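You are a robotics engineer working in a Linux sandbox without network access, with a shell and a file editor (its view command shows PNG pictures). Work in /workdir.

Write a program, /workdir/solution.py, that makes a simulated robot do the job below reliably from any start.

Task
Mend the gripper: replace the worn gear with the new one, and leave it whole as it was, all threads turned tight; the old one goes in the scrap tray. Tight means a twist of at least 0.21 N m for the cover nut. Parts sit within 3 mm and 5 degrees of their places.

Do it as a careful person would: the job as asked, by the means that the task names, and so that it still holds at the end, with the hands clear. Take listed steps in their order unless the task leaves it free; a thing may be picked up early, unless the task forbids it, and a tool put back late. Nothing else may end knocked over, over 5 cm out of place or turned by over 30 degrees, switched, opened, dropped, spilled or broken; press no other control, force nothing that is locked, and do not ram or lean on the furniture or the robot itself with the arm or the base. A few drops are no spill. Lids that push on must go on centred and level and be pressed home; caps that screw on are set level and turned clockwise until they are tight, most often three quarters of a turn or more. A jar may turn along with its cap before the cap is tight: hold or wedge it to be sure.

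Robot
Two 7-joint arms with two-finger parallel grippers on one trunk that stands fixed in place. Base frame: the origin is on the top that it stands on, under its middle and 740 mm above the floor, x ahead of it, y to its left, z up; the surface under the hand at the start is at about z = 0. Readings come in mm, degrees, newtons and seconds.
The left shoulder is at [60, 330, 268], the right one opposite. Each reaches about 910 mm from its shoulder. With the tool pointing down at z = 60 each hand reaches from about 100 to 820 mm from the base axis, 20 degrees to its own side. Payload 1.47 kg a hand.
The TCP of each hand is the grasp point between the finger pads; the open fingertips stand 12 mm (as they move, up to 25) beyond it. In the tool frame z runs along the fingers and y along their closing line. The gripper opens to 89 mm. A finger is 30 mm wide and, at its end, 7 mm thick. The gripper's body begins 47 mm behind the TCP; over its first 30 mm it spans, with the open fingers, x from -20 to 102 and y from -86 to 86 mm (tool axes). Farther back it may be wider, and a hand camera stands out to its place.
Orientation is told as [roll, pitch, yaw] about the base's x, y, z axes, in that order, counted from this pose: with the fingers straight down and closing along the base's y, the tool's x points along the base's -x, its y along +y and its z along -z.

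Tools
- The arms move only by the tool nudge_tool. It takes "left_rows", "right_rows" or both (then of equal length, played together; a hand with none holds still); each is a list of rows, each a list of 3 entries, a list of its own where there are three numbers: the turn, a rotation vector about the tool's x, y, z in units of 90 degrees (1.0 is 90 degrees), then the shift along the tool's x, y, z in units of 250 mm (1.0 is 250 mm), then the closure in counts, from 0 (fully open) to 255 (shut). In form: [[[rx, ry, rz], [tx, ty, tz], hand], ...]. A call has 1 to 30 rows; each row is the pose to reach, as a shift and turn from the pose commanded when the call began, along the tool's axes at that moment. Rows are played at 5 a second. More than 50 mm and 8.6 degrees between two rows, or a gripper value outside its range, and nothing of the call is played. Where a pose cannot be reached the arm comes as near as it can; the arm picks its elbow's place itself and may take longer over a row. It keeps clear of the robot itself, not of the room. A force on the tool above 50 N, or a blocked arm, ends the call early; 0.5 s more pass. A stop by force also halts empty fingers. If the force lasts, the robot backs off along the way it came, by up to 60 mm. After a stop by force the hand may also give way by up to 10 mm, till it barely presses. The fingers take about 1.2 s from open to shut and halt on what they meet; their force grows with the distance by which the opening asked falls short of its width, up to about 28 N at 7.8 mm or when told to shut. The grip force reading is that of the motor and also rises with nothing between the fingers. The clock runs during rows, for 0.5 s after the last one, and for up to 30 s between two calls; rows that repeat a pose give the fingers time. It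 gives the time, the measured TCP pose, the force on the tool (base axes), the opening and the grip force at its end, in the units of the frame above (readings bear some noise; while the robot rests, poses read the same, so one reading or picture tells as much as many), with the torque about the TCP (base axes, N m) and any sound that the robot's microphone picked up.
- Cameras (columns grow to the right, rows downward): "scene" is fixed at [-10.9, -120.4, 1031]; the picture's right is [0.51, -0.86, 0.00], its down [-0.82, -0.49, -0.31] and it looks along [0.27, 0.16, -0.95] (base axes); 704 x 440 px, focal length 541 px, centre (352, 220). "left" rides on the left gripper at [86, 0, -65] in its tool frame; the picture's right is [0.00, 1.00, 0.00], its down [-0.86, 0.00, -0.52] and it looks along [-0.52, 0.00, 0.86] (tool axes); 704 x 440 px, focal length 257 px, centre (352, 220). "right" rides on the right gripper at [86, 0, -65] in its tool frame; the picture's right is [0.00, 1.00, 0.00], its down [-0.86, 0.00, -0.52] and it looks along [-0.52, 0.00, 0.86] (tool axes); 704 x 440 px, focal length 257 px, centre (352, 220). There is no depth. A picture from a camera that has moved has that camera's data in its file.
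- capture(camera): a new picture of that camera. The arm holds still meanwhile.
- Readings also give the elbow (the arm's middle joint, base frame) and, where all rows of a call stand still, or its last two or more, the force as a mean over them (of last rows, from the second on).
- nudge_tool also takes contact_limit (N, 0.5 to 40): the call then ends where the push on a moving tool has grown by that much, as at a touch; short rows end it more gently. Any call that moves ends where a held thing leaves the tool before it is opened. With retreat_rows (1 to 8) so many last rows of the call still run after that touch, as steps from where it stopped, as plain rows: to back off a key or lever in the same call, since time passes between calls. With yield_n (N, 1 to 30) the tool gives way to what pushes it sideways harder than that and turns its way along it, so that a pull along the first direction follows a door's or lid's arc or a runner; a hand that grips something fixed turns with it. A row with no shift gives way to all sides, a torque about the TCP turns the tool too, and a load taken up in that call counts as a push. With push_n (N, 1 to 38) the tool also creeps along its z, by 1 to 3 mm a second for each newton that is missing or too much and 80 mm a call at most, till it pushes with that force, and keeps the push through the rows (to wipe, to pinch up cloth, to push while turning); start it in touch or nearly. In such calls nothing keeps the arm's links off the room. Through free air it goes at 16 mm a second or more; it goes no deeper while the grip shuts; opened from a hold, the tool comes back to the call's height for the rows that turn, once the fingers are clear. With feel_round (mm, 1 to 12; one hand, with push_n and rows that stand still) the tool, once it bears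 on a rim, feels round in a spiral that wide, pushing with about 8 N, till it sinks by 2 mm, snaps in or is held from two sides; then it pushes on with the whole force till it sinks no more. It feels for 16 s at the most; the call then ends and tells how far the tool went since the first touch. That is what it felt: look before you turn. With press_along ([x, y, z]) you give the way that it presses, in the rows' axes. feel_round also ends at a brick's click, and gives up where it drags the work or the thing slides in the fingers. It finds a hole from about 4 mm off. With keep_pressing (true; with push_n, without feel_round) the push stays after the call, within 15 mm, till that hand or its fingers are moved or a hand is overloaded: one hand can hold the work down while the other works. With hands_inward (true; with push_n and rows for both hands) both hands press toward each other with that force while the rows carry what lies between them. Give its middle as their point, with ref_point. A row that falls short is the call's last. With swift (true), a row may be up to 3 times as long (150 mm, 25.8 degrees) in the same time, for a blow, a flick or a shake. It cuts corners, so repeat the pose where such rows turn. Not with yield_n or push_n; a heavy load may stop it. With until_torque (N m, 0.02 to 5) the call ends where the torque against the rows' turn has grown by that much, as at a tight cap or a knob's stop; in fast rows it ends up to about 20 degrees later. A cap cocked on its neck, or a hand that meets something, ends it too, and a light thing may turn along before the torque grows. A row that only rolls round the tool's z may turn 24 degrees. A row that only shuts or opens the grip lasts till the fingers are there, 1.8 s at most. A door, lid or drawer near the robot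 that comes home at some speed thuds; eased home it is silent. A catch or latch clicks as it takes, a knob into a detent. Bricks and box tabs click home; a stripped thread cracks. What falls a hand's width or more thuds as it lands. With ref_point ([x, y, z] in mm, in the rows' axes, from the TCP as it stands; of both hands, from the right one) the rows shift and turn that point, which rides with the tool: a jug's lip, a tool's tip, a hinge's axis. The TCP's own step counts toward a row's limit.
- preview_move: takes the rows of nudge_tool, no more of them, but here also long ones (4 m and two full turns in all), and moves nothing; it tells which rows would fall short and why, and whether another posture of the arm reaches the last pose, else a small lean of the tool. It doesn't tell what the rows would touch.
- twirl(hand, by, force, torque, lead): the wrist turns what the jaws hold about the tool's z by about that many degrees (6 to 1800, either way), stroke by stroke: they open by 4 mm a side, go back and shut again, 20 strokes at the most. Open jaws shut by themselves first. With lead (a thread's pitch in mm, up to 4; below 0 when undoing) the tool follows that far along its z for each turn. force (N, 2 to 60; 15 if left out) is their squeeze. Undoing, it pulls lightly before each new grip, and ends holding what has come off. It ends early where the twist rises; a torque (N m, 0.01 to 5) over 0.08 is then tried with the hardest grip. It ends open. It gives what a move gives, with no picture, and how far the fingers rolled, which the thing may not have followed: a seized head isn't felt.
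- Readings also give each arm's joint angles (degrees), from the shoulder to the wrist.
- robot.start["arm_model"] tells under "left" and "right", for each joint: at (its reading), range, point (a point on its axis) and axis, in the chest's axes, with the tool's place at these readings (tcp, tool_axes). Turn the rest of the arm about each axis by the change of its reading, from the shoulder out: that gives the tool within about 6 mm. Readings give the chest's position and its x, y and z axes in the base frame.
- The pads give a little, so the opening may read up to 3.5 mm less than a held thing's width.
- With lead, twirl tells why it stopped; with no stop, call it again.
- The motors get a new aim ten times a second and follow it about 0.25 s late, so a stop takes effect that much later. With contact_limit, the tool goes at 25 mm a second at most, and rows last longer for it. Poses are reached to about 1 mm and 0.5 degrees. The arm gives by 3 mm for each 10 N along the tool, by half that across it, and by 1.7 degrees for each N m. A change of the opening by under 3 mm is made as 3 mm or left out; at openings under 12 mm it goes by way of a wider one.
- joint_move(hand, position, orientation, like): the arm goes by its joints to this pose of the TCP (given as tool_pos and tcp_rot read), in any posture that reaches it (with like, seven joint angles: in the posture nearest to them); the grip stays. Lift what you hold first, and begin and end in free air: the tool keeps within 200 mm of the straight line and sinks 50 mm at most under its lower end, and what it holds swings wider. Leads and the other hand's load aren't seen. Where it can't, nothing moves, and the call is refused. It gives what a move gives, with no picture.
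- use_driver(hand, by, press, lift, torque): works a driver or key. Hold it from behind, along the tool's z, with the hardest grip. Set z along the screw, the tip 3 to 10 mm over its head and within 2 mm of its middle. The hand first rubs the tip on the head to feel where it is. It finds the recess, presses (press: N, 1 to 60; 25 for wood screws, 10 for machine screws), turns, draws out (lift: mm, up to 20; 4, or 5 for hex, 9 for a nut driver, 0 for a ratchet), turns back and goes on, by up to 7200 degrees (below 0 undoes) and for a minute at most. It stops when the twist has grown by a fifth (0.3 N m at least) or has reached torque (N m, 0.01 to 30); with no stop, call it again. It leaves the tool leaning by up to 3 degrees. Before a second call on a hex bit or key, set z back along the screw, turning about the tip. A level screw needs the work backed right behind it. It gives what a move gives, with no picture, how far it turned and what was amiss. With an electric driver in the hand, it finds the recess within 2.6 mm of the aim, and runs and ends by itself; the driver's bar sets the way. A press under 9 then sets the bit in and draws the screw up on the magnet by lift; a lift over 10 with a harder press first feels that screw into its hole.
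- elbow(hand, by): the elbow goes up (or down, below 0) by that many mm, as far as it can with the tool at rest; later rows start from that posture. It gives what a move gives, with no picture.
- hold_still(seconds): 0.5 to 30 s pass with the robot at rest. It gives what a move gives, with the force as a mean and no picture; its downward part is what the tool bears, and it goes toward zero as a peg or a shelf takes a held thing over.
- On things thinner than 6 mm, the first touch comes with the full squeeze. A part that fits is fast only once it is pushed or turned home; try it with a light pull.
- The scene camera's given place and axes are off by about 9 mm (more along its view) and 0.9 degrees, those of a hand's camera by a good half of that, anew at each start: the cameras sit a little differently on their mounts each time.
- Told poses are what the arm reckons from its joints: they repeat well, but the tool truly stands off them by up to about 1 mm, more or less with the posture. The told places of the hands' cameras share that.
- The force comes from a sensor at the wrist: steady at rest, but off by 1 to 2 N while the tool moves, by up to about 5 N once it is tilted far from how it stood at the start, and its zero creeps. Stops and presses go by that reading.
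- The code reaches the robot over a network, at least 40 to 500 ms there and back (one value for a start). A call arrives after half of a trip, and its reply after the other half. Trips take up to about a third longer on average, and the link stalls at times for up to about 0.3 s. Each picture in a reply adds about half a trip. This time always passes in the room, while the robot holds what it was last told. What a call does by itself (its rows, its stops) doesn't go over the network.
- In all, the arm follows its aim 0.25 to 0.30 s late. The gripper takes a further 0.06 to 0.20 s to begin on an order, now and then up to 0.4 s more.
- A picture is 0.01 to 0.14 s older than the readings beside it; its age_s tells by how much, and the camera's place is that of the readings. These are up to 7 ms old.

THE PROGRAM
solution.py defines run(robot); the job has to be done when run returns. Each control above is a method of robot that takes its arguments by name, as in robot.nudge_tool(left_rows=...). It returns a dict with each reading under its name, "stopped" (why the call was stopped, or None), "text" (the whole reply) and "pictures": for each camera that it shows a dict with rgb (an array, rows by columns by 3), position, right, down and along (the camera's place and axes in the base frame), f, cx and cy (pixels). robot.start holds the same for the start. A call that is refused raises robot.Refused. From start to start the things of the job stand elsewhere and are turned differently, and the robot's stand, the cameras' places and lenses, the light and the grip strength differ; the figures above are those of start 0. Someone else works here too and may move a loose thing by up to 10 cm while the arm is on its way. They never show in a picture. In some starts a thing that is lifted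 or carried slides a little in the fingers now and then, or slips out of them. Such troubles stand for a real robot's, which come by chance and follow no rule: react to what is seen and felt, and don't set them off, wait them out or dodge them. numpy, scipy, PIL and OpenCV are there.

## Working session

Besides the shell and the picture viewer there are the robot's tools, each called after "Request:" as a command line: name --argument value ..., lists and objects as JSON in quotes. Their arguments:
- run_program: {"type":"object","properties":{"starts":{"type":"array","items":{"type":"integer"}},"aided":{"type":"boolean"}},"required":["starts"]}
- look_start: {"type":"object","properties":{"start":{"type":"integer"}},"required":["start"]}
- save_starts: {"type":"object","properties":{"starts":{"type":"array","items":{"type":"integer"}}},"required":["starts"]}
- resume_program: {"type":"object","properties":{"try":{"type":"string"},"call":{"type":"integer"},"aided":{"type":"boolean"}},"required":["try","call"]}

Start 0 reads:
t: 0.0
left_tool_pos: [389.5, 250.2, 282.8]
left_tcp_rot: [0.0, 0.0, 0.0]
left_contact_force: [0.0, 0.0, 0.0]
left_wrist_torque: [0.0, 0.0, 0.0]
left_gripper_width: 88.8
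left_grip_force: 0.1
left_joint angles: [66.0, -38.2, -40.4, 132.5, -24.1, 79.4, -143.1]
left_elbow: [30.1, 481.0, 522.8]
right_tool_pos: [384.4, -78.8, 289.2]
right_tcp_rot: [0.0, 0.0, -0.2]
right_contact_force: [0.0, 0.0, 0.0]
right_wrist_torque: [0.0, 0.0, 0.0]
right_gripper_width: 88.8
right_grip_force: 0.0
right_joint angles: [42.7, -13.2, -4.4, 120.7, -1.1, 72.4, -141.2]
right_elbow: [51.2, -343.8, 565.1]
chest position: [0.0, 0.1, 268.0]
chest axes: [[1.0, -0.0004, 0.0], [0.0004, 1.0, 0.0], [0.0, 0.0, 1.0]]
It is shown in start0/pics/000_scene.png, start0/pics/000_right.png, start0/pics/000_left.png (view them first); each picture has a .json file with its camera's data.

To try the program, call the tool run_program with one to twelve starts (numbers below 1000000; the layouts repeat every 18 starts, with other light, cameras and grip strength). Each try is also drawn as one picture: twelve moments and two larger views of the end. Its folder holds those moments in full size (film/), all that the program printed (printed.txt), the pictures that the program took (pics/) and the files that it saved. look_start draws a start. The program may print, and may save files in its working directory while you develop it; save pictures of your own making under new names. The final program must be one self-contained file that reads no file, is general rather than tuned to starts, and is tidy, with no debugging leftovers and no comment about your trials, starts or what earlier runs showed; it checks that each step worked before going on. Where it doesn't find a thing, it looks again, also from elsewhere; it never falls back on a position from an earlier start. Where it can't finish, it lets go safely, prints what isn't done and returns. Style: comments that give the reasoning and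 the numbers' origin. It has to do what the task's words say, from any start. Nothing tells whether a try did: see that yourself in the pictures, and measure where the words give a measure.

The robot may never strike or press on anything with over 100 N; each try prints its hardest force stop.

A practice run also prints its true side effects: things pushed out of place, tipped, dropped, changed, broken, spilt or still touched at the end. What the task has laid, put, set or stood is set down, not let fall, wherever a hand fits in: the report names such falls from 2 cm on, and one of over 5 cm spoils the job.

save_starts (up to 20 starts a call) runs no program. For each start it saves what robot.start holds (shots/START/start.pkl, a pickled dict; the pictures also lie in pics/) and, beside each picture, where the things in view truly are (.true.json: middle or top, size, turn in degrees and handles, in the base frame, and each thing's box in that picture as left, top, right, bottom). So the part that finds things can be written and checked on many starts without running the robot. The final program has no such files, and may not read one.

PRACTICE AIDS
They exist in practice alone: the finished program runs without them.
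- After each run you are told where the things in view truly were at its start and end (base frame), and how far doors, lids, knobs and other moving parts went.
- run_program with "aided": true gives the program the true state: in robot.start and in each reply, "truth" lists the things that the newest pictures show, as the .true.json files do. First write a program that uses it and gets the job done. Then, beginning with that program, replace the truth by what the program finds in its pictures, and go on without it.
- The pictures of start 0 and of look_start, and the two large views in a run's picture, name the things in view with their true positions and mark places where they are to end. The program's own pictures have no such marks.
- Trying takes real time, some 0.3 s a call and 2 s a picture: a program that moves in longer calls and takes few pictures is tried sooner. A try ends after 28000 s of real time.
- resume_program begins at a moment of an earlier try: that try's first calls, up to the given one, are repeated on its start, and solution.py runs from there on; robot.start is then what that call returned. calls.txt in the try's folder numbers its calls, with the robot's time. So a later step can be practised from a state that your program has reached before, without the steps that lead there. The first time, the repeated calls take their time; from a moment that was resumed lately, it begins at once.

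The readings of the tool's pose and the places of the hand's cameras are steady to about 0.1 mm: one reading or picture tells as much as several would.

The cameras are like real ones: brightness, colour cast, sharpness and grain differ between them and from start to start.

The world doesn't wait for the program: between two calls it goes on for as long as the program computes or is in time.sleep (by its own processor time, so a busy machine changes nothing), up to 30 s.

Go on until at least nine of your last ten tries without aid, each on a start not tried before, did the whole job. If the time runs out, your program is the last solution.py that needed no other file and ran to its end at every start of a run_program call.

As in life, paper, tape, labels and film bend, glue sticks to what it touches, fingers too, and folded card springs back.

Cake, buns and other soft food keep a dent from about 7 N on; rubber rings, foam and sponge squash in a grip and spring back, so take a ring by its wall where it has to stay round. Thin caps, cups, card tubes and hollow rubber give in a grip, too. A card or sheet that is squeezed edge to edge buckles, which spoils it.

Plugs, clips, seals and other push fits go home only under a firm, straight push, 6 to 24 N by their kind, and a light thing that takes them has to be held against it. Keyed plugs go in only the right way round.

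```bash
cd /workdir; ls -laR . | head -50; nproc; python3 -V; cat start0/pics/*.json
```

```text
.:
total 16
drwxr-xr-x  4 agent agent 4096 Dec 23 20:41 .
drwxr-xr-x 22 root  root  4096 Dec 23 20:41 ..
drwxr-xr-x  2 agent agent 4096 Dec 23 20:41 pics
drwxr-xr-x  3 agent agent 4096 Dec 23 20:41 start0

./pics:
total 8
drwxr-xr-x 2 agent agent 4096 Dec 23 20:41 .
drwxr-xr-x 4 agent agent 4096 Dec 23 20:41 ..

./start0:
total 12
drwxr-xr-x 3 agent agent 4096 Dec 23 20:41 .
drwxr-xr-x 4 agent agent 4096 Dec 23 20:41 ..
drwxr-xr-x 2 agent agent 4096 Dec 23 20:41 pics

./start0/pics:
total 1216
drwxr-xr-x 2 agent agent   4096 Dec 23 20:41 .
drwxr-xr-x 3 agent agent   4096 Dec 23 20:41 ..
-rw-r--r-- 1 agent agent    192 Jan  1  1970 000_left.json
-rw-r--r-- 1 agent agent 368735 Jan  1  1970 000_left.png
-rw-r--r-- 1 agent agent    192 Jan  1  1970 000_right.json
-rw-r--r-- 1 agent agent 410543 Jan  1  1970 000_right.png
-rw-r--r-- 1 agent agent    197 Jan  1  1970 000_scene.json
-rw-r--r-- 1 agent agent 434622 Jan  1  1970 000_scene.png
2
Python 3.13.15
{"position": [303.5, 249.0, 347.7], "right": [-0.0014, 1.0, 0.0009], "down": [0.8556, 0.0007, 0.5176], "along": [0.5176, 0.0015, -0.8556], "f": 256.6, "cx": 352.0, "cy": 220.0, "age_s": 0.031}{"position": [298.2, -79.3, 352.7], "right": [0.0017, 1.0, 0.0015], "down": [0.8552, -0.0022, 0.5183], "along": [0.5183, 0.0004, -0.8553], "f": 256.6, "cx": 352.0, "cy": 220.0, "age_s": 0.051}{"position": [-10.9, -120.4, 1031.0], "right": [0.5112, -0.8595, 0.0], "down": [-0.8166, -0.4856, -0.3121], "along": [0.2682, 0.1595, -0.9501], "f": 540.7, "cx": 352.0, "cy": 220.0, "age_s": 0.028}
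```

View /workdir/start0/pics/000_scene.png

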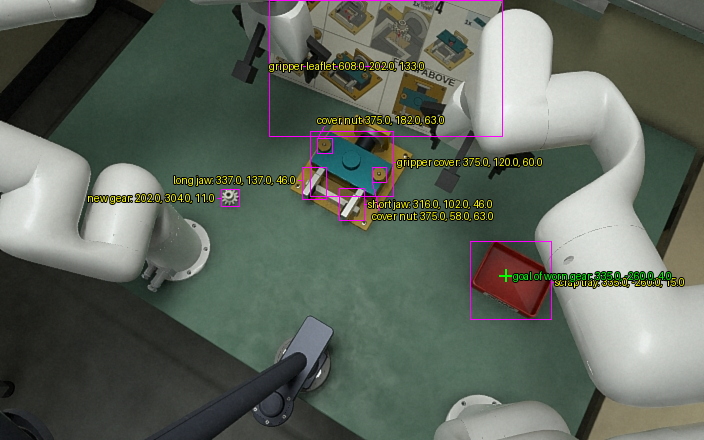

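View /workdir/start0/pics/000_right.png

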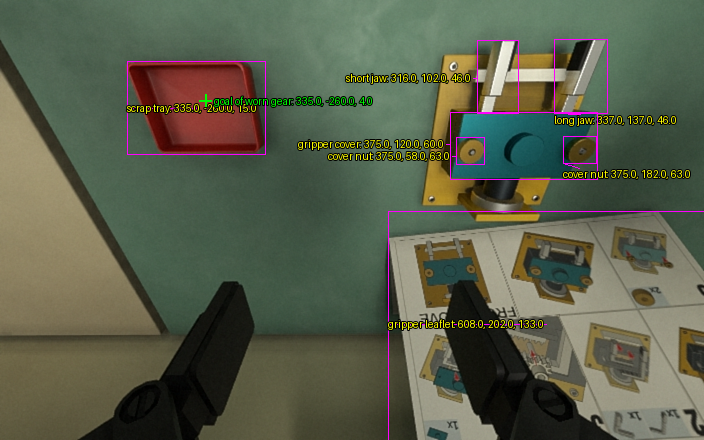

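View /workdir/start0/pics/000_left.png

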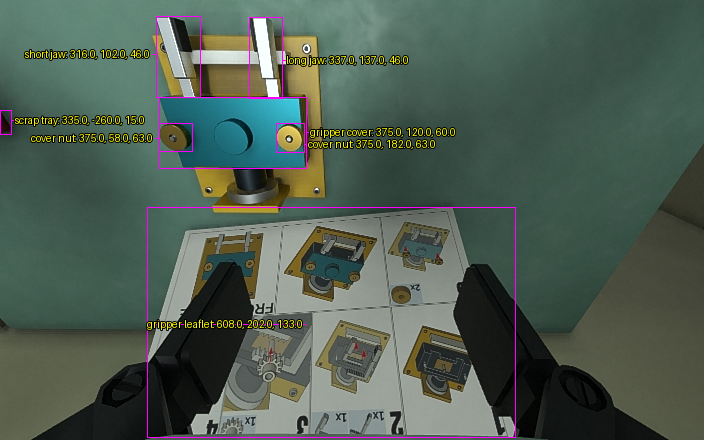

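Request:
save_starts --starts '[0,1,2,3,4,5,6,7,8,9,10,11,12,13,14,15,16,17]'

```text
shots/0: start.pkl, pics/000_scene.true.json, pics/000_right.true.json, pics/000_left.true.json
shots/1: start.pkl, pics/000_scene.true.json, pics/000_right.true.json, pics/000_left.true.json
shots/2: start.pkl, pics/000_scene.true.json, pics/000_right.true.json, pics/000_left.true.json
shots/3: start.pkl, pics/000_scene.true.json, pics/000_right.true.json, pics/000_left.true.json
shots/4: start.pkl, pics/000_scene.true.json, pics/000_right.true.json, pics/000_left.true.json
shots/5: start.pkl, pics/000_scene.true.json, pics/000_right.true.json, pics/000_left.true.json
shots/6: start.pkl, pics/000_scene.true.json, pics/000_right.true.json, pics/000_left.true.json
shots/7: start.pkl, pics/000_scene.true.json, pics/000_right.true.json, pics/000_left.true.json
shots/8: start.pkl, pics/000_scene.true.json, pics/000_right.true.json, pics/000_left.true.json
shots/9: start.pkl, pics/000_scene.true.json, pics/000_right.true.json, pics/000_left.true.json
shots/10: start.pkl, pics/000_scene.true.json, pics/000_right.true.json, pics/000_left.true.json
shots/11: start.pkl, pics/000_scene.true.json, pics/000_right.true.json, pics/000_left.true.json
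shots/12: start.pkl, pics/000_scene.true.json, pics/000_right.true.json, pics/000_left.true.json
shots/13: start.pkl, pics/000_scene.true.json, pics/000_right.true.json, pics/000_left.true.json
shots/14: start.pkl, pics/000_scene.true.json, pics/000_right.true.json, pics/000_left.true.json
shots/15: start.pkl, pics/000_scene.true.json, pics/000_right.true.json, pics/000_left.true.json
shots/16: start.pkl, pics/000_scene.true.json, pics/000_right.true.json, pics/000_left.true.json
shots/17: start.pkl, pics/000_scene.true.json, pics/000_right.true.json, pics/000_left.true.json
```

```bash
cd /workdir; ls -R shots | head -40; cat shots/0/pics/*.true.json; python3 -c "
import pickle
d=pickle.load(open('shots/0/start.pkl','rb'))
for k,v in d.items():
    if k!='pictures': print(k,v)
"
```

```text
shots:
0
1
10
11
12
13
14
15
16
17
2
3
4
5
6
7
8
9

shots/0:
pics
start.pkl

shots/0/pics:
000_left.json
000_left.png
000_left.true.json
000_right.json
000_right.png
000_right.true.json
000_scene.json
000_scene.png
000_scene.true.json

shots/1:
pics
start.pkl

shots/1/pics:
{"time_s": 0.0, "things": [{"name": "short jaw", "centre": [316.0, 102.0, 46.0], "size": [67.0, 92.0, 20.0], "yaw": -90.0, "tilt": 0, "foot_top_z": [36.0, 56.0], "box": [156, 16, 200, 97]}, {"name": "long jaw", "centre": [337.0, 137.0, 46.0], "size": [67.0, 133.0, 20.0], "yaw": -90.0, "tilt": 0, "foot_top_z": [36.0, 56.0], "box": [249, 17, 282, 98]}, {"name": "new gear", "centre": [202.0, 304.0, 11.0], "size": [35.0, 35.0, 22.0], "yaw": -178.0, "tilt": 0, "foot_top_z": [0.0, 22.0]}, {"name": "gripper cover", "centre": [375.0, 120.0, 60.0], "size": [146.0, 76.0, 21.0], "yaw": -90.0, "tilt": 0, "foot_top_z": [50.0, 71.0], "box": [159, 97, 306, 168]}, {"name": "cover nut", "centre": [375.0, 182.0, 63.0], "size": [28.0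, 27.0, 16.0], "yaw": -90.0, "tilt": 0, "foot_top_z": [55.0, 71.0], "box": [276, 123, 304, 152]}, {"name": "cover nut", "centre": [375.0, 58.0, 63.0], "size": [28.0, 27.0, 16.0], "yaw": -90.0, "tilt": 0, "foot_top_z": [55.0, 71.0], "box": [159, 123, 192, 151]}, {"name": "grip scrap", "top": [335.0, -260.0, 4.0], "size": [124.0, 94.0], "yaw": -90.0}, {"name": "gripper leaflet", "centre": [608.0, 202.0, 133.0], "size": [420.0, 193.0, 265.0], "yaw": -84.0, "tilt": 0, "foot_top_z": [0.0, 265.0], "box": [147, 207, 515, 437]}, {"name": "scrap tray", "centre": [335.0, -260.0, 15.0], "size": [130.0, 100.0, 30.0], "yaw": -90.0, "tilt": 0, "foot_top_z": [0.0, 30.0], "box": [0, 110, 11, 134]}]}{"time_s": 0.0, "things": [{"name": "short jaw", "centre": [316.0, 102.0, 46.0], "size": [67.0, 92.0, 20.0], "yaw": -90.0, "tilt": 0, "foot_top_z": [36.0, 56.0], "box": [477, 40, 518, 113]}, {"name": "long jaw", "centre": [337.0, 137.0, 46.0], "size": [67.0, 133.0, 20.0], "yaw": -90.0, "tilt": 0, "foot_top_z": [36.0, 56.0], "box": [554, 39, 607, 113]}, {"name": "new gear", "centre": [202.0, 304.0, 11.0], "size": [35.0, 35.0, 22.0], "yaw": -178.0, "tilt": 0, "foot_top_z": [0.0, 22.0]}, {"name": "gripper cover", "centre": [375.0, 120.0, 60.0], "size": [146.0, 76.0, 21.0], "yaw": -90.0, "tilt": 0, "foot_top_z": [50.0, 71.0], "box": [450, 112, 597, 179]}, {"name": "cover nut", "centre": [375.0, 182.0, 63.0], "size": [28.0, 27.0, 16.0], "yaw": -90.0, "tilt": 0, "foot_top_z": [55.0, 71.0], "box": [563, 136, 596, 163]}, {"name": "cover nut", "centre": [375.0, 58.0, 63.0], "size": [28.0, 27.0, 16.0], "yaw": -90.0, "tilt": 0, "foot_top_z": [55.0, 71.0], "box": [456, 137, 484, 164]}, {"name": "grip scrap", "top": [335.0, -260.0, 4.0], "size": [124.0, 94.0], "yaw": -90.0}, {"name": "gripper leaflet", "centre":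 [608.0, 202.0, 133.0], "size": [420.0, 193.0, 265.0], "yaw": -84.0, "tilt": 0, "foot_top_z": [0.0, 265.0], "box": [388, 211, 704, 440]}, {"name": "scrap tray", "centre": [335.0, -260.0, 15.0], "size": [130.0, 100.0, 30.0], "yaw": -90.0, "tilt": 0, "foot_top_z": [0.0, 30.0], "box": [127, 61, 265, 154]}]}{"time_s": 0.0, "things": [{"name": "short jaw", "centre": [316.0, 102.0, 46.0], "size": [67.0, 92.0, 20.0], "yaw": -90.0, "tilt": 0, "foot_top_z": [36.0, 56.0], "box": [339, 188, 364, 220]}, {"name": "long jaw", "centre": [337.0, 137.0, 46.0], "size": [67.0, 133.0, 20.0], "yaw": -90.0, "tilt": 0, "foot_top_z": [36.0, 56.0], "box": [302, 167, 326, 199]}, {"name": "new gear", "centre": [202.0, 304.0, 11.0], "size": [35.0, 35.0, 22.0], "yaw": -178.0, "tilt": 0, "foot_top_z": [0.0, 22.0], "box": [221, 189, 239, 206]}, {"name": "gripper cover", "centre": [375.0, 120.0, 60.0], "size": [146.0, 76.0, 21.0], "yaw": -90.0, "tilt": 0, "foot_top_z": [50.0, 71.0], "box": [310, 131, 393, 196]}, {"name": "cover nut", "centre": [375.0, 182.0, 63.0], "size": [28.0, 27.0, 16.0], "yaw": -90.0, "tilt": 0, "foot_top_z": [55.0, 71.0], "box": [317, 138, 332, 153]}, {"name": "cover nut", "centre": [375.0, 58.0, 63.0], "size": [28.0, 27.0, 16.0], "yaw": -90.0, "tilt": 0, "foot_top_z": [55.0, 71.0], "box": [372, 167, 386, 182]}, {"name": "grip scrap", "top": [335.0, -260.0, 4.0], "size": [124.0, 94.0], "yaw": -90.0}, {"name": "gripper leaflet", "centre": [608.0, 202.0, 133.0], "size": [420.0, 193.0, 265.0], "yaw": -84.0, "tilt": 0, "foot_top_z": [0.0, 265.0], "box": [269, 0, 502, 136]}, {"name": "scrap tray", "centre": [335.0, -260.0, 15.0], "size": [130.0, 100.0, 30.0], "yaw": -90.0, "tilt": 0, "foot_top_z": [0.0, 30.0], "box": [470, 241, 551, 319]}]}stopped None
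text t: 0.0
left_tool_pos: [389.5, 250.2, 282.8]
left_tcp_rot: [0.0, 0.0, 0.0]
left_contact_force: [0.0, 0.0, 0.0]
left_wrist_torque: [0.0, 0.0, 0.0]
left_gripper_width: 88.8
left_grip_force: 0.1
left_joint angles: [66.0, -38.2, -40.4, 132.5, -24.1, 79.4, -143.1]
left_elbow: [30.1, 481.0, 522.8]
right_tool_pos: [384.4, -78.8, 289.2]
right_tcp_rot: [0.0, 0.0, -0.2]
right_contact_force: [0.0, 0.0, 0.0]
right_wrist_torque: [0.0, 0.0, 0.0]
right_gripper_width: 88.8
right_grip_force: 0.0
right_joint angles: [42.7, -13.2, -4.4, 120.7, -1.1, 72.4, -141.2]
right_elbow: [51.2, -343.8, 565.1]
chest position: [0.0, 0.1, 268.0]
chest axes: [[1.0, -0.0004, 0.0], [0.0004, 1.0, 0.0], [0.0, 0.0, 1.0]]
t 0.0
left_tool_pos [389.5, 250.2, 282.8]
left_tcp_rot [0.0, 0.0, 0.0]
left_contact_force [0.0, 0.0, 0.0]
left_wrist_torque [0.0, 0.0, 0.0]
left_gripper_width 88.8
left_grip_force 0.1
left_joint angles [66.0, -38.2, -40.4, 132.5, -24.1, 79.4, -143.1]
left_elbow [30.1, 481.0, 522.8]
right_tool_pos [384.4, -78.8, 289.2]
right_tcp_rot [0.0, 0.0, -0.2]
right_contact_force [0.0, 0.0, 0.0]
right_wrist_torque [0.0, 0.0, 0.0]
right_gripper_width 88.8
right_grip_force 0.0
right_joint angles [42.7, -13.2, -4.4, 120.7, -1.1, 72.4, -141.2]
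right_elbow [51.2, -343.8, 565.1]
chest position [0.0, 0.1, 268.0]
chest axes [[1.0, -0.0004, 0.0], [0.0004, 1.0, 0.0], [0.0, 0.0, 1.0]]
arm_model {'left': {'at': [65.97, -38.19, -40.4, 132.53, -24.06, 79.37, -143.1], 'range': [[-175.0, 175.0], [-116.0, 118.0], [-175.0, 175.0], [-3.0, 181.0], [-175.0, 175.0], [-95.0, 178.0], [-175.0, 175.0]], 'point': [[60.0, 330.0, 0.0], [60.0, 330.0, 0.0], [-13.8, 495.4, 230.3], [30.1, 480.6, 255.1], [328.7, 295.9, 261.5], [328.7, 295.9, 261.5], [389.5, 250.3, 164.5]], 'axis': [[0.0, 0.0, -1.0], [0.9133, 0.4073, 0.0], [0.2518, -0.5646, -0.786], [0.488, 0.7754, -0.4007], [-0.7861, 0.59, 0.1844], [0.6003, 0.7998, 0.0], [-0.0001, 0.0, 1.0]], 'slides': [False, False, False, False, False, False, False], 'tcp': [389.5, 250.3, 14.7], 'tool_axes': [[-1.0, -0.0001, 0.0], [-0.0001, 1.0, 0.0], [0.0001, 0.0, -1.0]]}, 'right': {'at': [42.67, -13.22, -4.42, 120.74, -1.06, 72.41, -141.16], 'range': [[-175.0, 175.0], [-116.0, 118.0], [-175.0, 175.0], [-3.0, 181.0], [-175.0, 175.0], [-95.0, 178.0], [-175.0, 175.0]], 'point': [[60.0, -330.0, 0.0], [60.0, -330.0, 0.0], [10.7, -375.4, 285.3], [50.9, -343.9, 297.2], [325.0, -126.2, 267.8], [325.0, -126.2, 267.8], [384.3, -78.7, 170.9]], 'axis': [[0.0, 0.0, 1.0], [-0.6778, 0.7353, 0.0], [-0.1682, -0.155, 0.9735], [-0.6206, 0.7839, 0.0176], [0.7442, 0.596, -0.3016], [-0.6251, 0.7806, -0.0001], [0.0005, 0.0003, -1.0]], 'slides': [False, False, False, False, False, False, False], 'tcp': [384.4, -78.7, 21.1], 'tool_axes': [[-1.0, 0.0026, -0.0005], [0.0026, 1.0, 0.0003], [0.0005, 0.0003, -1.0]]}}
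```

```bash
cd /workdir; python3 -c "
import json,pickle
for s in range(18):
    d=json.load(open(f'shots/{s}/pics/000_scene.true.json'))
    p=pickle.load(open(f'shots/{s}/start.pkl','rb'))
    print('---',s,p['left_tool_pos'],p['right_tool_pos'],p['chest position'],p['pictures']['scene']['position'],p['pictures']['scene']['f'],p['pictures']['left']['f'])
    for t in d['things']:
        if t['name']=='grip scrap': continue
        print('   ',t['name'],t.get('centre'),t['size'],t['yaw'])
"
python3 -c "
from PIL import Image
for k in range(2):
    W=Image.new('RGB',(704*3,440*3))
    for i in range(9):
        W.paste(Image.open(f'/workdir/shots/{k*9+i}/pics/000_scene.png'),(704*(i%3),440*(i//3)))
    W.save(f'/tmp/m{k}.png')
"
```

```text
--- 0 [389.5, 250.2, 282.8] [384.4, -78.8, 289.2] [0.0, 0.1, 268.0] [ -10.9 -120.4 1031. ] 540.7 256.6
    short jaw [316.0, 102.0, 46.0] [67.0, 92.0, 20.0] -90.0
    long jaw [337.0, 137.0, 46.0] [67.0, 133.0, 20.0] -90.0
    new gear [202.0, 304.0, 11.0] [35.0, 35.0, 22.0] -178.0
    gripper cover [375.0, 120.0, 60.0] [146.0, 76.0, 21.0] -90.0
    cover nut [375.0, 182.0, 63.0] [28.0, 27.0, 16.0] -90.0
    cover nut [375.0, 58.0, 63.0] [28.0, 27.0, 16.0] -90.0
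    gripper leaflet [608.0, 202.0, 133.0] [420.0, 193.0, 265.0] -84.0
    scrap tray [335.0, -260.0, 15.0] [130.0, 100.0, 30.0] -90.0
--- 1 [448.1, 117.9, 275.1] [356.6, -295.5, 363.0] [-0.0, -0.0, 268.1] [ 475.6 -835.5  713.2] 445.5 256.6
    short jaw [292.0, -128.0, 46.0] [67.0, 92.0, 20.0] -45.0
    long jaw [282.0, -89.0, 46.0] [67.0, 133.0, 20.0] -45.0
    new gear [153.0, 227.0, 11.0] [35.0, 35.0, 22.0] 8.0
    gripper cover [322.0, -74.0, 60.0] [146.0, 76.0, 21.0] -45.0
    cover nut [278.0, -30.0, 63.0] [28.0, 27.0, 16.0] -45.0
    cover nut [366.0, -118.0, 63.0] [28.0, 27.0, 16.0] -45.0
    gripper leaflet [566.0, 13.0, 133.0] [420.0, 193.0, 265.0] -58.0
    scrap tray [562.0, -371.0, 15.0] [130.0, 100.0, 30.0] -45.0
--- 2 [431.8, 470.6, 299.9] [462.3, -14.4, 351.7] [0.1, 0.0, 268.1] [ -97.3   21.9 1039. ] 601.3 256.6
    short jaw [216.0, 102.0, 46.0] [67.0, 92.0, 20.0] -90.0
    long jaw [237.0, 137.0, 46.0] [67.0, 133.0, 20.0] -90.0
    new gear [285.0, 369.0, 11.0] [35.0, 35.0, 22.0] 107.0
    gripper cover [275.0, 120.0, 60.0] [146.0, 76.0, 21.0] -90.0
    cover nut [275.0, 182.0, 63.0] [28.0, 27.0, 16.0] -90.0
    cover nut [275.0, 58.0, 63.0] [28.0, 27.0, 16.0] -90.0
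    gripper leaflet [512.0, 87.0, 133.0] [420.0, 193.0, 265.0] -88.0
--- 3 [415.5, 407.5, 350.0] [513.7, -26.5, 339.3] [-0.2, 0.2, 268.0] [  52.1   29.6 1045.3] 491.3 256.6
    short jaw [216.0, 102.0, 46.0] [67.0, 92.0, 20.0] -90.0
    long jaw [237.0, 137.0, 46.0] [67.0, 133.0, 20.0] -90.0
    new gear [361.0, 267.0, 11.0] [35.0, 35.0, 22.0] -174.0
    gripper cover [275.0, 120.0, 60.0] [146.0, 76.0, 21.0] -90.0
    cover nut [275.0, 182.0, 63.0] [28.0, 27.0, 16.0] -90.0
    cover nut [275.0, 58.0, 63.0] [28.0, 27.0, 16.0] -90.0
    gripper leaflet [558.0, 19.0, 133.0] [420.0, 193.0, 265.0] -88.0
--- 4 [315.0, 416.6, 374.4] [386.6, 58.5, 351.1] [-0.1, -0.0, 268.1] [ -60.   -37.5 1077.4] 604.4 256.6
    short jaw [216.0, 102.0, 46.0] [67.0, 92.0, 20.0] -90.0
    long jaw [237.0, 137.0, 46.0] [67.0, 133.0, 20.0] -90.0
    new gear [322.0, 532.0, 11.0] [35.0, 35.0, 22.0] -122.0
    gripper cover [275.0, 120.0, 60.0] [146.0, 76.0, 21.0] -90.0
    cover nut [275.0, 182.0, 63.0] [28.0, 27.0, 16.0] -90.0
    cover nut [275.0, 58.0, 63.0] [28.0, 27.0, 16.0] -90.0
    gripper leaflet [527.0, 45.0, 133.0] [420.0, 193.0, 265.0] -92.0
--- 5 [395.1, 454.9, 362.5] [462.1, -26.4, 313.8] [0.1, -0.0, 268.1] [  16.7   77.3 1070.3] 604.4 256.6
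    short jaw [216.0, 103.0, 46.0] [67.0, 92.0, 20.0] -90.0
    long jaw [236.0, 137.0, 46.0] [67.0, 133.0, 20.0] -90.0
    new gear [332.0, 354.0, 11.0] [35.0, 35.0, 22.0] 125.0
    gripper cover [275.0, 120.0, 60.0] [146.0, 76.0, 21.0] -90.0
    cover nut [275.0, 182.0, 63.0] [28.0, 27.0, 16.0] -90.0
    cover nut [275.0, 58.0, 63.0] [28.0, 27.0, 16.0] -90.0
    gripper leaflet [551.0, 1.0, 133.0] [420.0, 193.0, 265.0] -93.0
    scrap tray [235.0, -260.0, 15.0] [130.0, 100.0, 30.0] -90.0
--- 6 [408.6, 493.8, 297.7] [527.6, -27.1, 297.0] [0.1, 0.1, 268.1] [ -54.6  -50.4 1044.2] 428.2 256.6
    short jaw [216.0, 103.0, 46.0] [67.0, 92.0, 20.0] -90.0
    long jaw [236.0, 137.0, 46.0] [67.0, 133.0, 20.0] -90.0
    new gear [265.0, 478.0, 11.0] [35.0, 35.0, 22.0] -93.0
    gripper cover [275.0, 120.0, 60.0] [146.0, 76.0, 21.0] -90.0
    cover nut [275.0, 182.0, 63.0] [28.0, 27.0, 16.0] -90.0
    cover nut [275.0, 58.0, 63.0] [28.0, 27.0, 16.0] -90.0
    gripper leaflet [513.0, 62.0, 133.0] [420.0, 193.0, 265.0] -81.0
--- 7 [211.6, 700.8, 371.7] [388.9, 47.8, 276.9] [-0.0, -0.1, 267.9] [ -59.1   34.9 1130.4] 604.4 256.6
    short jaw [216.0, 102.0, 46.0] [67.0, 92.0, 20.0] -90.0
    long jaw [237.0, 137.0, 46.0] [67.0, 133.0, 20.0] -90.0
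    new gear [244.0, 457.0, 11.0] [35.0, 35.0, 22.0] -163.0
    gripper cover [275.0, 120.0, 60.0] [146.0, 76.0, 21.0] -90.0
    cover nut [275.0, 182.0, 63.0] [28.0, 27.0, 16.0] -90.0
    cover nut [275.0, 58.0, 63.0] [28.0, 27.0, 16.0] -90.0
    gripper leaflet [512.0, -12.0, 133.0] [420.0, 193.0, 265.0] -101.0
    scrap tray [235.0, -260.0, 15.0] [130.0, 100.0, 30.0] -90.0
--- 8 [409.6, 342.9, 298.1] [499.3, -1.8, 314.0] [0.1, 0.0, 268.1] [-88.8 787.4 348.5] 604.4 256.6
    short jaw [216.0, 102.0, 46.0] [67.0, 92.0, 20.0] -90.0
    long jaw [237.0, 137.0, 46.0] [67.0, 133.0, 20.0] -90.0
    new gear [272.0, 245.0, 11.0] [35.0, 35.0, 22.0] -80.0
    gripper cover [275.0, 120.0, 60.0] [146.0, 76.0, 21.0] -90.0
    cover nut [275.0, 182.0, 63.0] [28.0, 27.0, 16.0] -90.0
    cover nut [275.0, 58.0, 63.0] [28.0, 27.0, 16.0] -90.0
    gripper leaflet [510.0, 209.0, 133.0] [420.0, 193.0, 265.0] -76.0
--- 9 [460.7, 436.3, 316.9] [521.9, -18.9, 299.7] [-0.0, -0.1, 268.0] [  66.4  172.6 1037.4] 604.4 256.6
    short jaw [316.0, 103.0, 46.0] [67.0, 92.0, 20.0] -90.0
    long jaw [336.0, 137.0, 46.0] [67.0, 133.0, 20.0] -90.0
    new gear [256.0, 338.0, 11.0] [35.0, 35.0, 22.0] 20.0
    gripper cover [375.0, 120.0, 60.0] [146.0, 76.0, 21.0] -90.0
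    cover nut [375.0, 182.0, 63.0] [28.0, 27.0, 16.0] -90.0
    cover nut [375.0, 58.0, 63.0] [28.0, 27.0, 16.0] -90.0
    gripper leaflet [603.0, 234.0, 133.0] [420.0, 193.0, 265.0] -74.0
    scrap tray [335.0, -260.0, 15.0] [130.0, 100.0, 30.0] -90.0
--- 10 [451.2, 483.4, 334.4] [462.1, -24.2, 289.1] [0.0, -0.0, 267.8] [-117.3   -1.2 1053.8] 604.4 256.6
    short jaw [216.0, 103.0, 46.0] [67.0, 92.0, 20.0] -90.0
    long jaw [236.0, 137.0, 46.0] [67.0, 133.0, 20.0] -90.0
    new gear [365.0, 341.0, 11.0] [35.0, 35.0, 22.0] 43.0
    gripper cover [275.0, 120.0, 60.0] [146.0, 76.0, 21.0] -90.0
    cover nut [275.0, 182.0, 63.0] [28.0, 27.0, 16.0] -90.0
    cover nut [275.0, 58.0, 63.0] [28.0, 27.0, 16.0] -90.0
    gripper leaflet [548.0, 56.0, 133.0] [420.0, 193.0, 265.0] -85.0
    scrap tray [235.0, -260.0, 15.0] [130.0, 100.0, 30.0] -90.0
--- 11 [372.4, 274.8, 302.5] [386.1, -63.8, 304.4] [-0.0, -0.1, 268.1] [-173.3 -969.4  781.2] 604.4 256.6
    short jaw [316.0, 102.0, 46.0] [67.0, 92.0, 20.0] -90.0
    long jaw [337.0, 137.0, 46.0] [67.0, 133.0, 20.0] -90.0
    gripper cover [375.0, 120.0, 60.0] [146.0, 76.0, 21.0] -90.0
    cover nut [375.0, 182.0, 63.0] [28.0, 27.0, 16.0] -90.0
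    cover nut [375.0, 58.0, 63.0] [28.0, 27.0, 16.0] -90.0
    gripper leaflet [612.0, 53.0, 133.0] [420.0, 193.0, 265.0] -94.0
    scrap tray [335.0, -260.0, 15.0] [130.0, 100.0, 30.0] -90.0
--- 12 [384.9, 256.5, 334.1] [385.2, -71.2, 295.7] [0.0, 0.1, 268.0] [114.7 123.2 995.3] 522.0 256.6
    short jaw [316.0, 102.0, 46.0] [67.0, 92.0, 20.0] -90.0
    long jaw [337.0, 137.0, 46.0] [67.0, 133.0, 20.0] -90.0
    new gear [397.0, 278.0, 11.0] [35.0, 35.0, 22.0] 144.0
    gripper cover [375.0, 120.0, 60.0] [146.0, 76.0, 21.0] -90.0
    cover nut [375.0, 182.0, 63.0] [28.0, 27.0, 16.0] -90.0
    cover nut [375.0, 58.0, 63.0] [28.0, 27.0, 16.0] -90.0
    gripper leaflet [590.0, 6.0, 133.0] [420.0, 193.0, 265.0] -110.0
    scrap tray [335.0, -260.0, 15.0] [130.0, 100.0, 30.0] -90.0
--- 13 [366.5, 513.0, 378.4] [509.7, 13.4, 309.5] [-0.1, 0.2, 268.0] [-117.8   71.5 1036.8] 526.8 256.6
    short jaw [166.0, 153.0, 46.0] [67.0, 92.0, 20.0] -90.0
    long jaw [186.0, 187.0, 46.0] [67.0, 133.0, 20.0] -90.0
    new gear [218.0, 417.0, 11.0] [35.0, 35.0, 22.0] 174.0
    gripper cover [225.0, 170.0, 60.0] [146.0, 76.0, 21.0] -90.0
    cover nut [225.0, 232.0, 63.0] [28.0, 27.0, 16.0] -90.0
    cover nut [225.0, 108.0, 63.0] [28.0, 27.0, 16.0] -90.0
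    gripper leaflet [440.0, 273.0, 133.0] [420.0, 193.0, 265.0] -81.0
--- 14 [474.9, 452.4, 311.9] [389.9, -34.2, 328.7] [-0.2, -0.0, 268.1] [  64.9  224.5 1049.2] 598.3 256.6
    short jaw [316.0, 102.0, 46.0] [67.0, 92.0, 20.0] -90.0
    long jaw [337.0, 137.0, 46.0] [67.0, 133.0, 20.0] -90.0
    new gear [268.0, 311.0, 11.0] [35.0, 35.0, 22.0] -1.0
    gripper cover [375.0, 120.0, 60.0] [146.0, 76.0, 21.0] -90.0
    cover nut [375.0, 182.0, 63.0] [28.0, 27.0, 16.0] -90.0
    cover nut [375.0, 58.0, 63.0] [28.0, 27.0, 16.0] -90.0
    gripper leaflet [609.0, 114.0, 133.0] [420.0, 193.0, 265.0] -87.0
    scrap tray [335.0, -260.0, 15.0] [130.0, 100.0, 30.0] -90.0
--- 15 [358.7, 381.2, 350.0] [462.5, 8.9, 365.6] [0.1, -0.0, 268.0] [-222.2 -497.9  625.6] 604.4 256.6
    short jaw [216.0, 152.0, 46.0] [67.0, 92.0, 20.0] -90.0
    long jaw [237.0, 187.0, 46.0] [67.0, 133.0, 20.0] -90.0
    new gear [253.0, 401.0, 11.0] [35.0, 35.0, 22.0] 114.0
    gripper cover [275.0, 170.0, 60.0] [146.0, 76.0, 21.0] -90.0
    cover nut [275.0, 232.0, 63.0] [28.0, 27.0, 16.0] -90.0
    cover nut [275.0, 108.0, 63.0] [28.0, 27.0, 16.0] -90.0
    gripper leaflet [516.0, 267.0, 133.0] [420.0, 193.0, 265.0] -82.0
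--- 16 [421.5, 420.6, 299.6] [462.1, -21.7, 366.1] [-0.2, -0.1, 267.9] [ -74.6  159.7 1457. ] 604.4 256.6
    short jaw [316.0, 103.0, 46.0] [67.0, 92.0, 20.0] -90.0
    long jaw [336.0, 137.0, 46.0] [67.0, 133.0, 20.0] -90.0
    new gear [446.0, 615.0, 11.0] [35.0, 35.0, 22.0] -159.0
    gripper cover [375.0, 120.0, 60.0] [146.0, 76.0, 21.0] -90.0
    cover nut [375.0, 182.0, 63.0] [28.0, 27.0, 16.0] -90.0
    cover nut [375.0, 58.0, 63.0] [28.0, 27.0, 16.0] -90.0
    gripper leaflet [609.0, 77.0, 133.0] [420.0, 193.0, 265.0] -102.0
    scrap tray [335.0, -260.0, 15.0] [130.0, 100.0, 30.0] -90.0
--- 17 [341.6, 412.2, 355.5] [462.8, -22.6, 347.4] [-0.1, -0.1, 268.1] [  47.1 -109.2 1024.9] 571.4 256.6
    short jaw [216.0, 102.0, 46.0] [67.0, 92.0, 20.0] -90.0
    long jaw [237.0, 137.0, 46.0] [67.0, 133.0, 20.0] -90.0
    new gear [208.0, 364.0, 11.0] [35.0, 35.0, 22.0] -133.0
    gripper cover [275.0, 120.0, 60.0] [146.0, 76.0, 21.0] -90.0
    cover nut [275.0, 182.0, 63.0] [28.0, 27.0, 16.0] -90.0
    cover nut [275.0, 58.0, 63.0] [28.0, 27.0, 16.0] -90.0
    gripper leaflet [544.0, -6.0, 133.0] [420.0, 193.0, 265.0] -89.0
```

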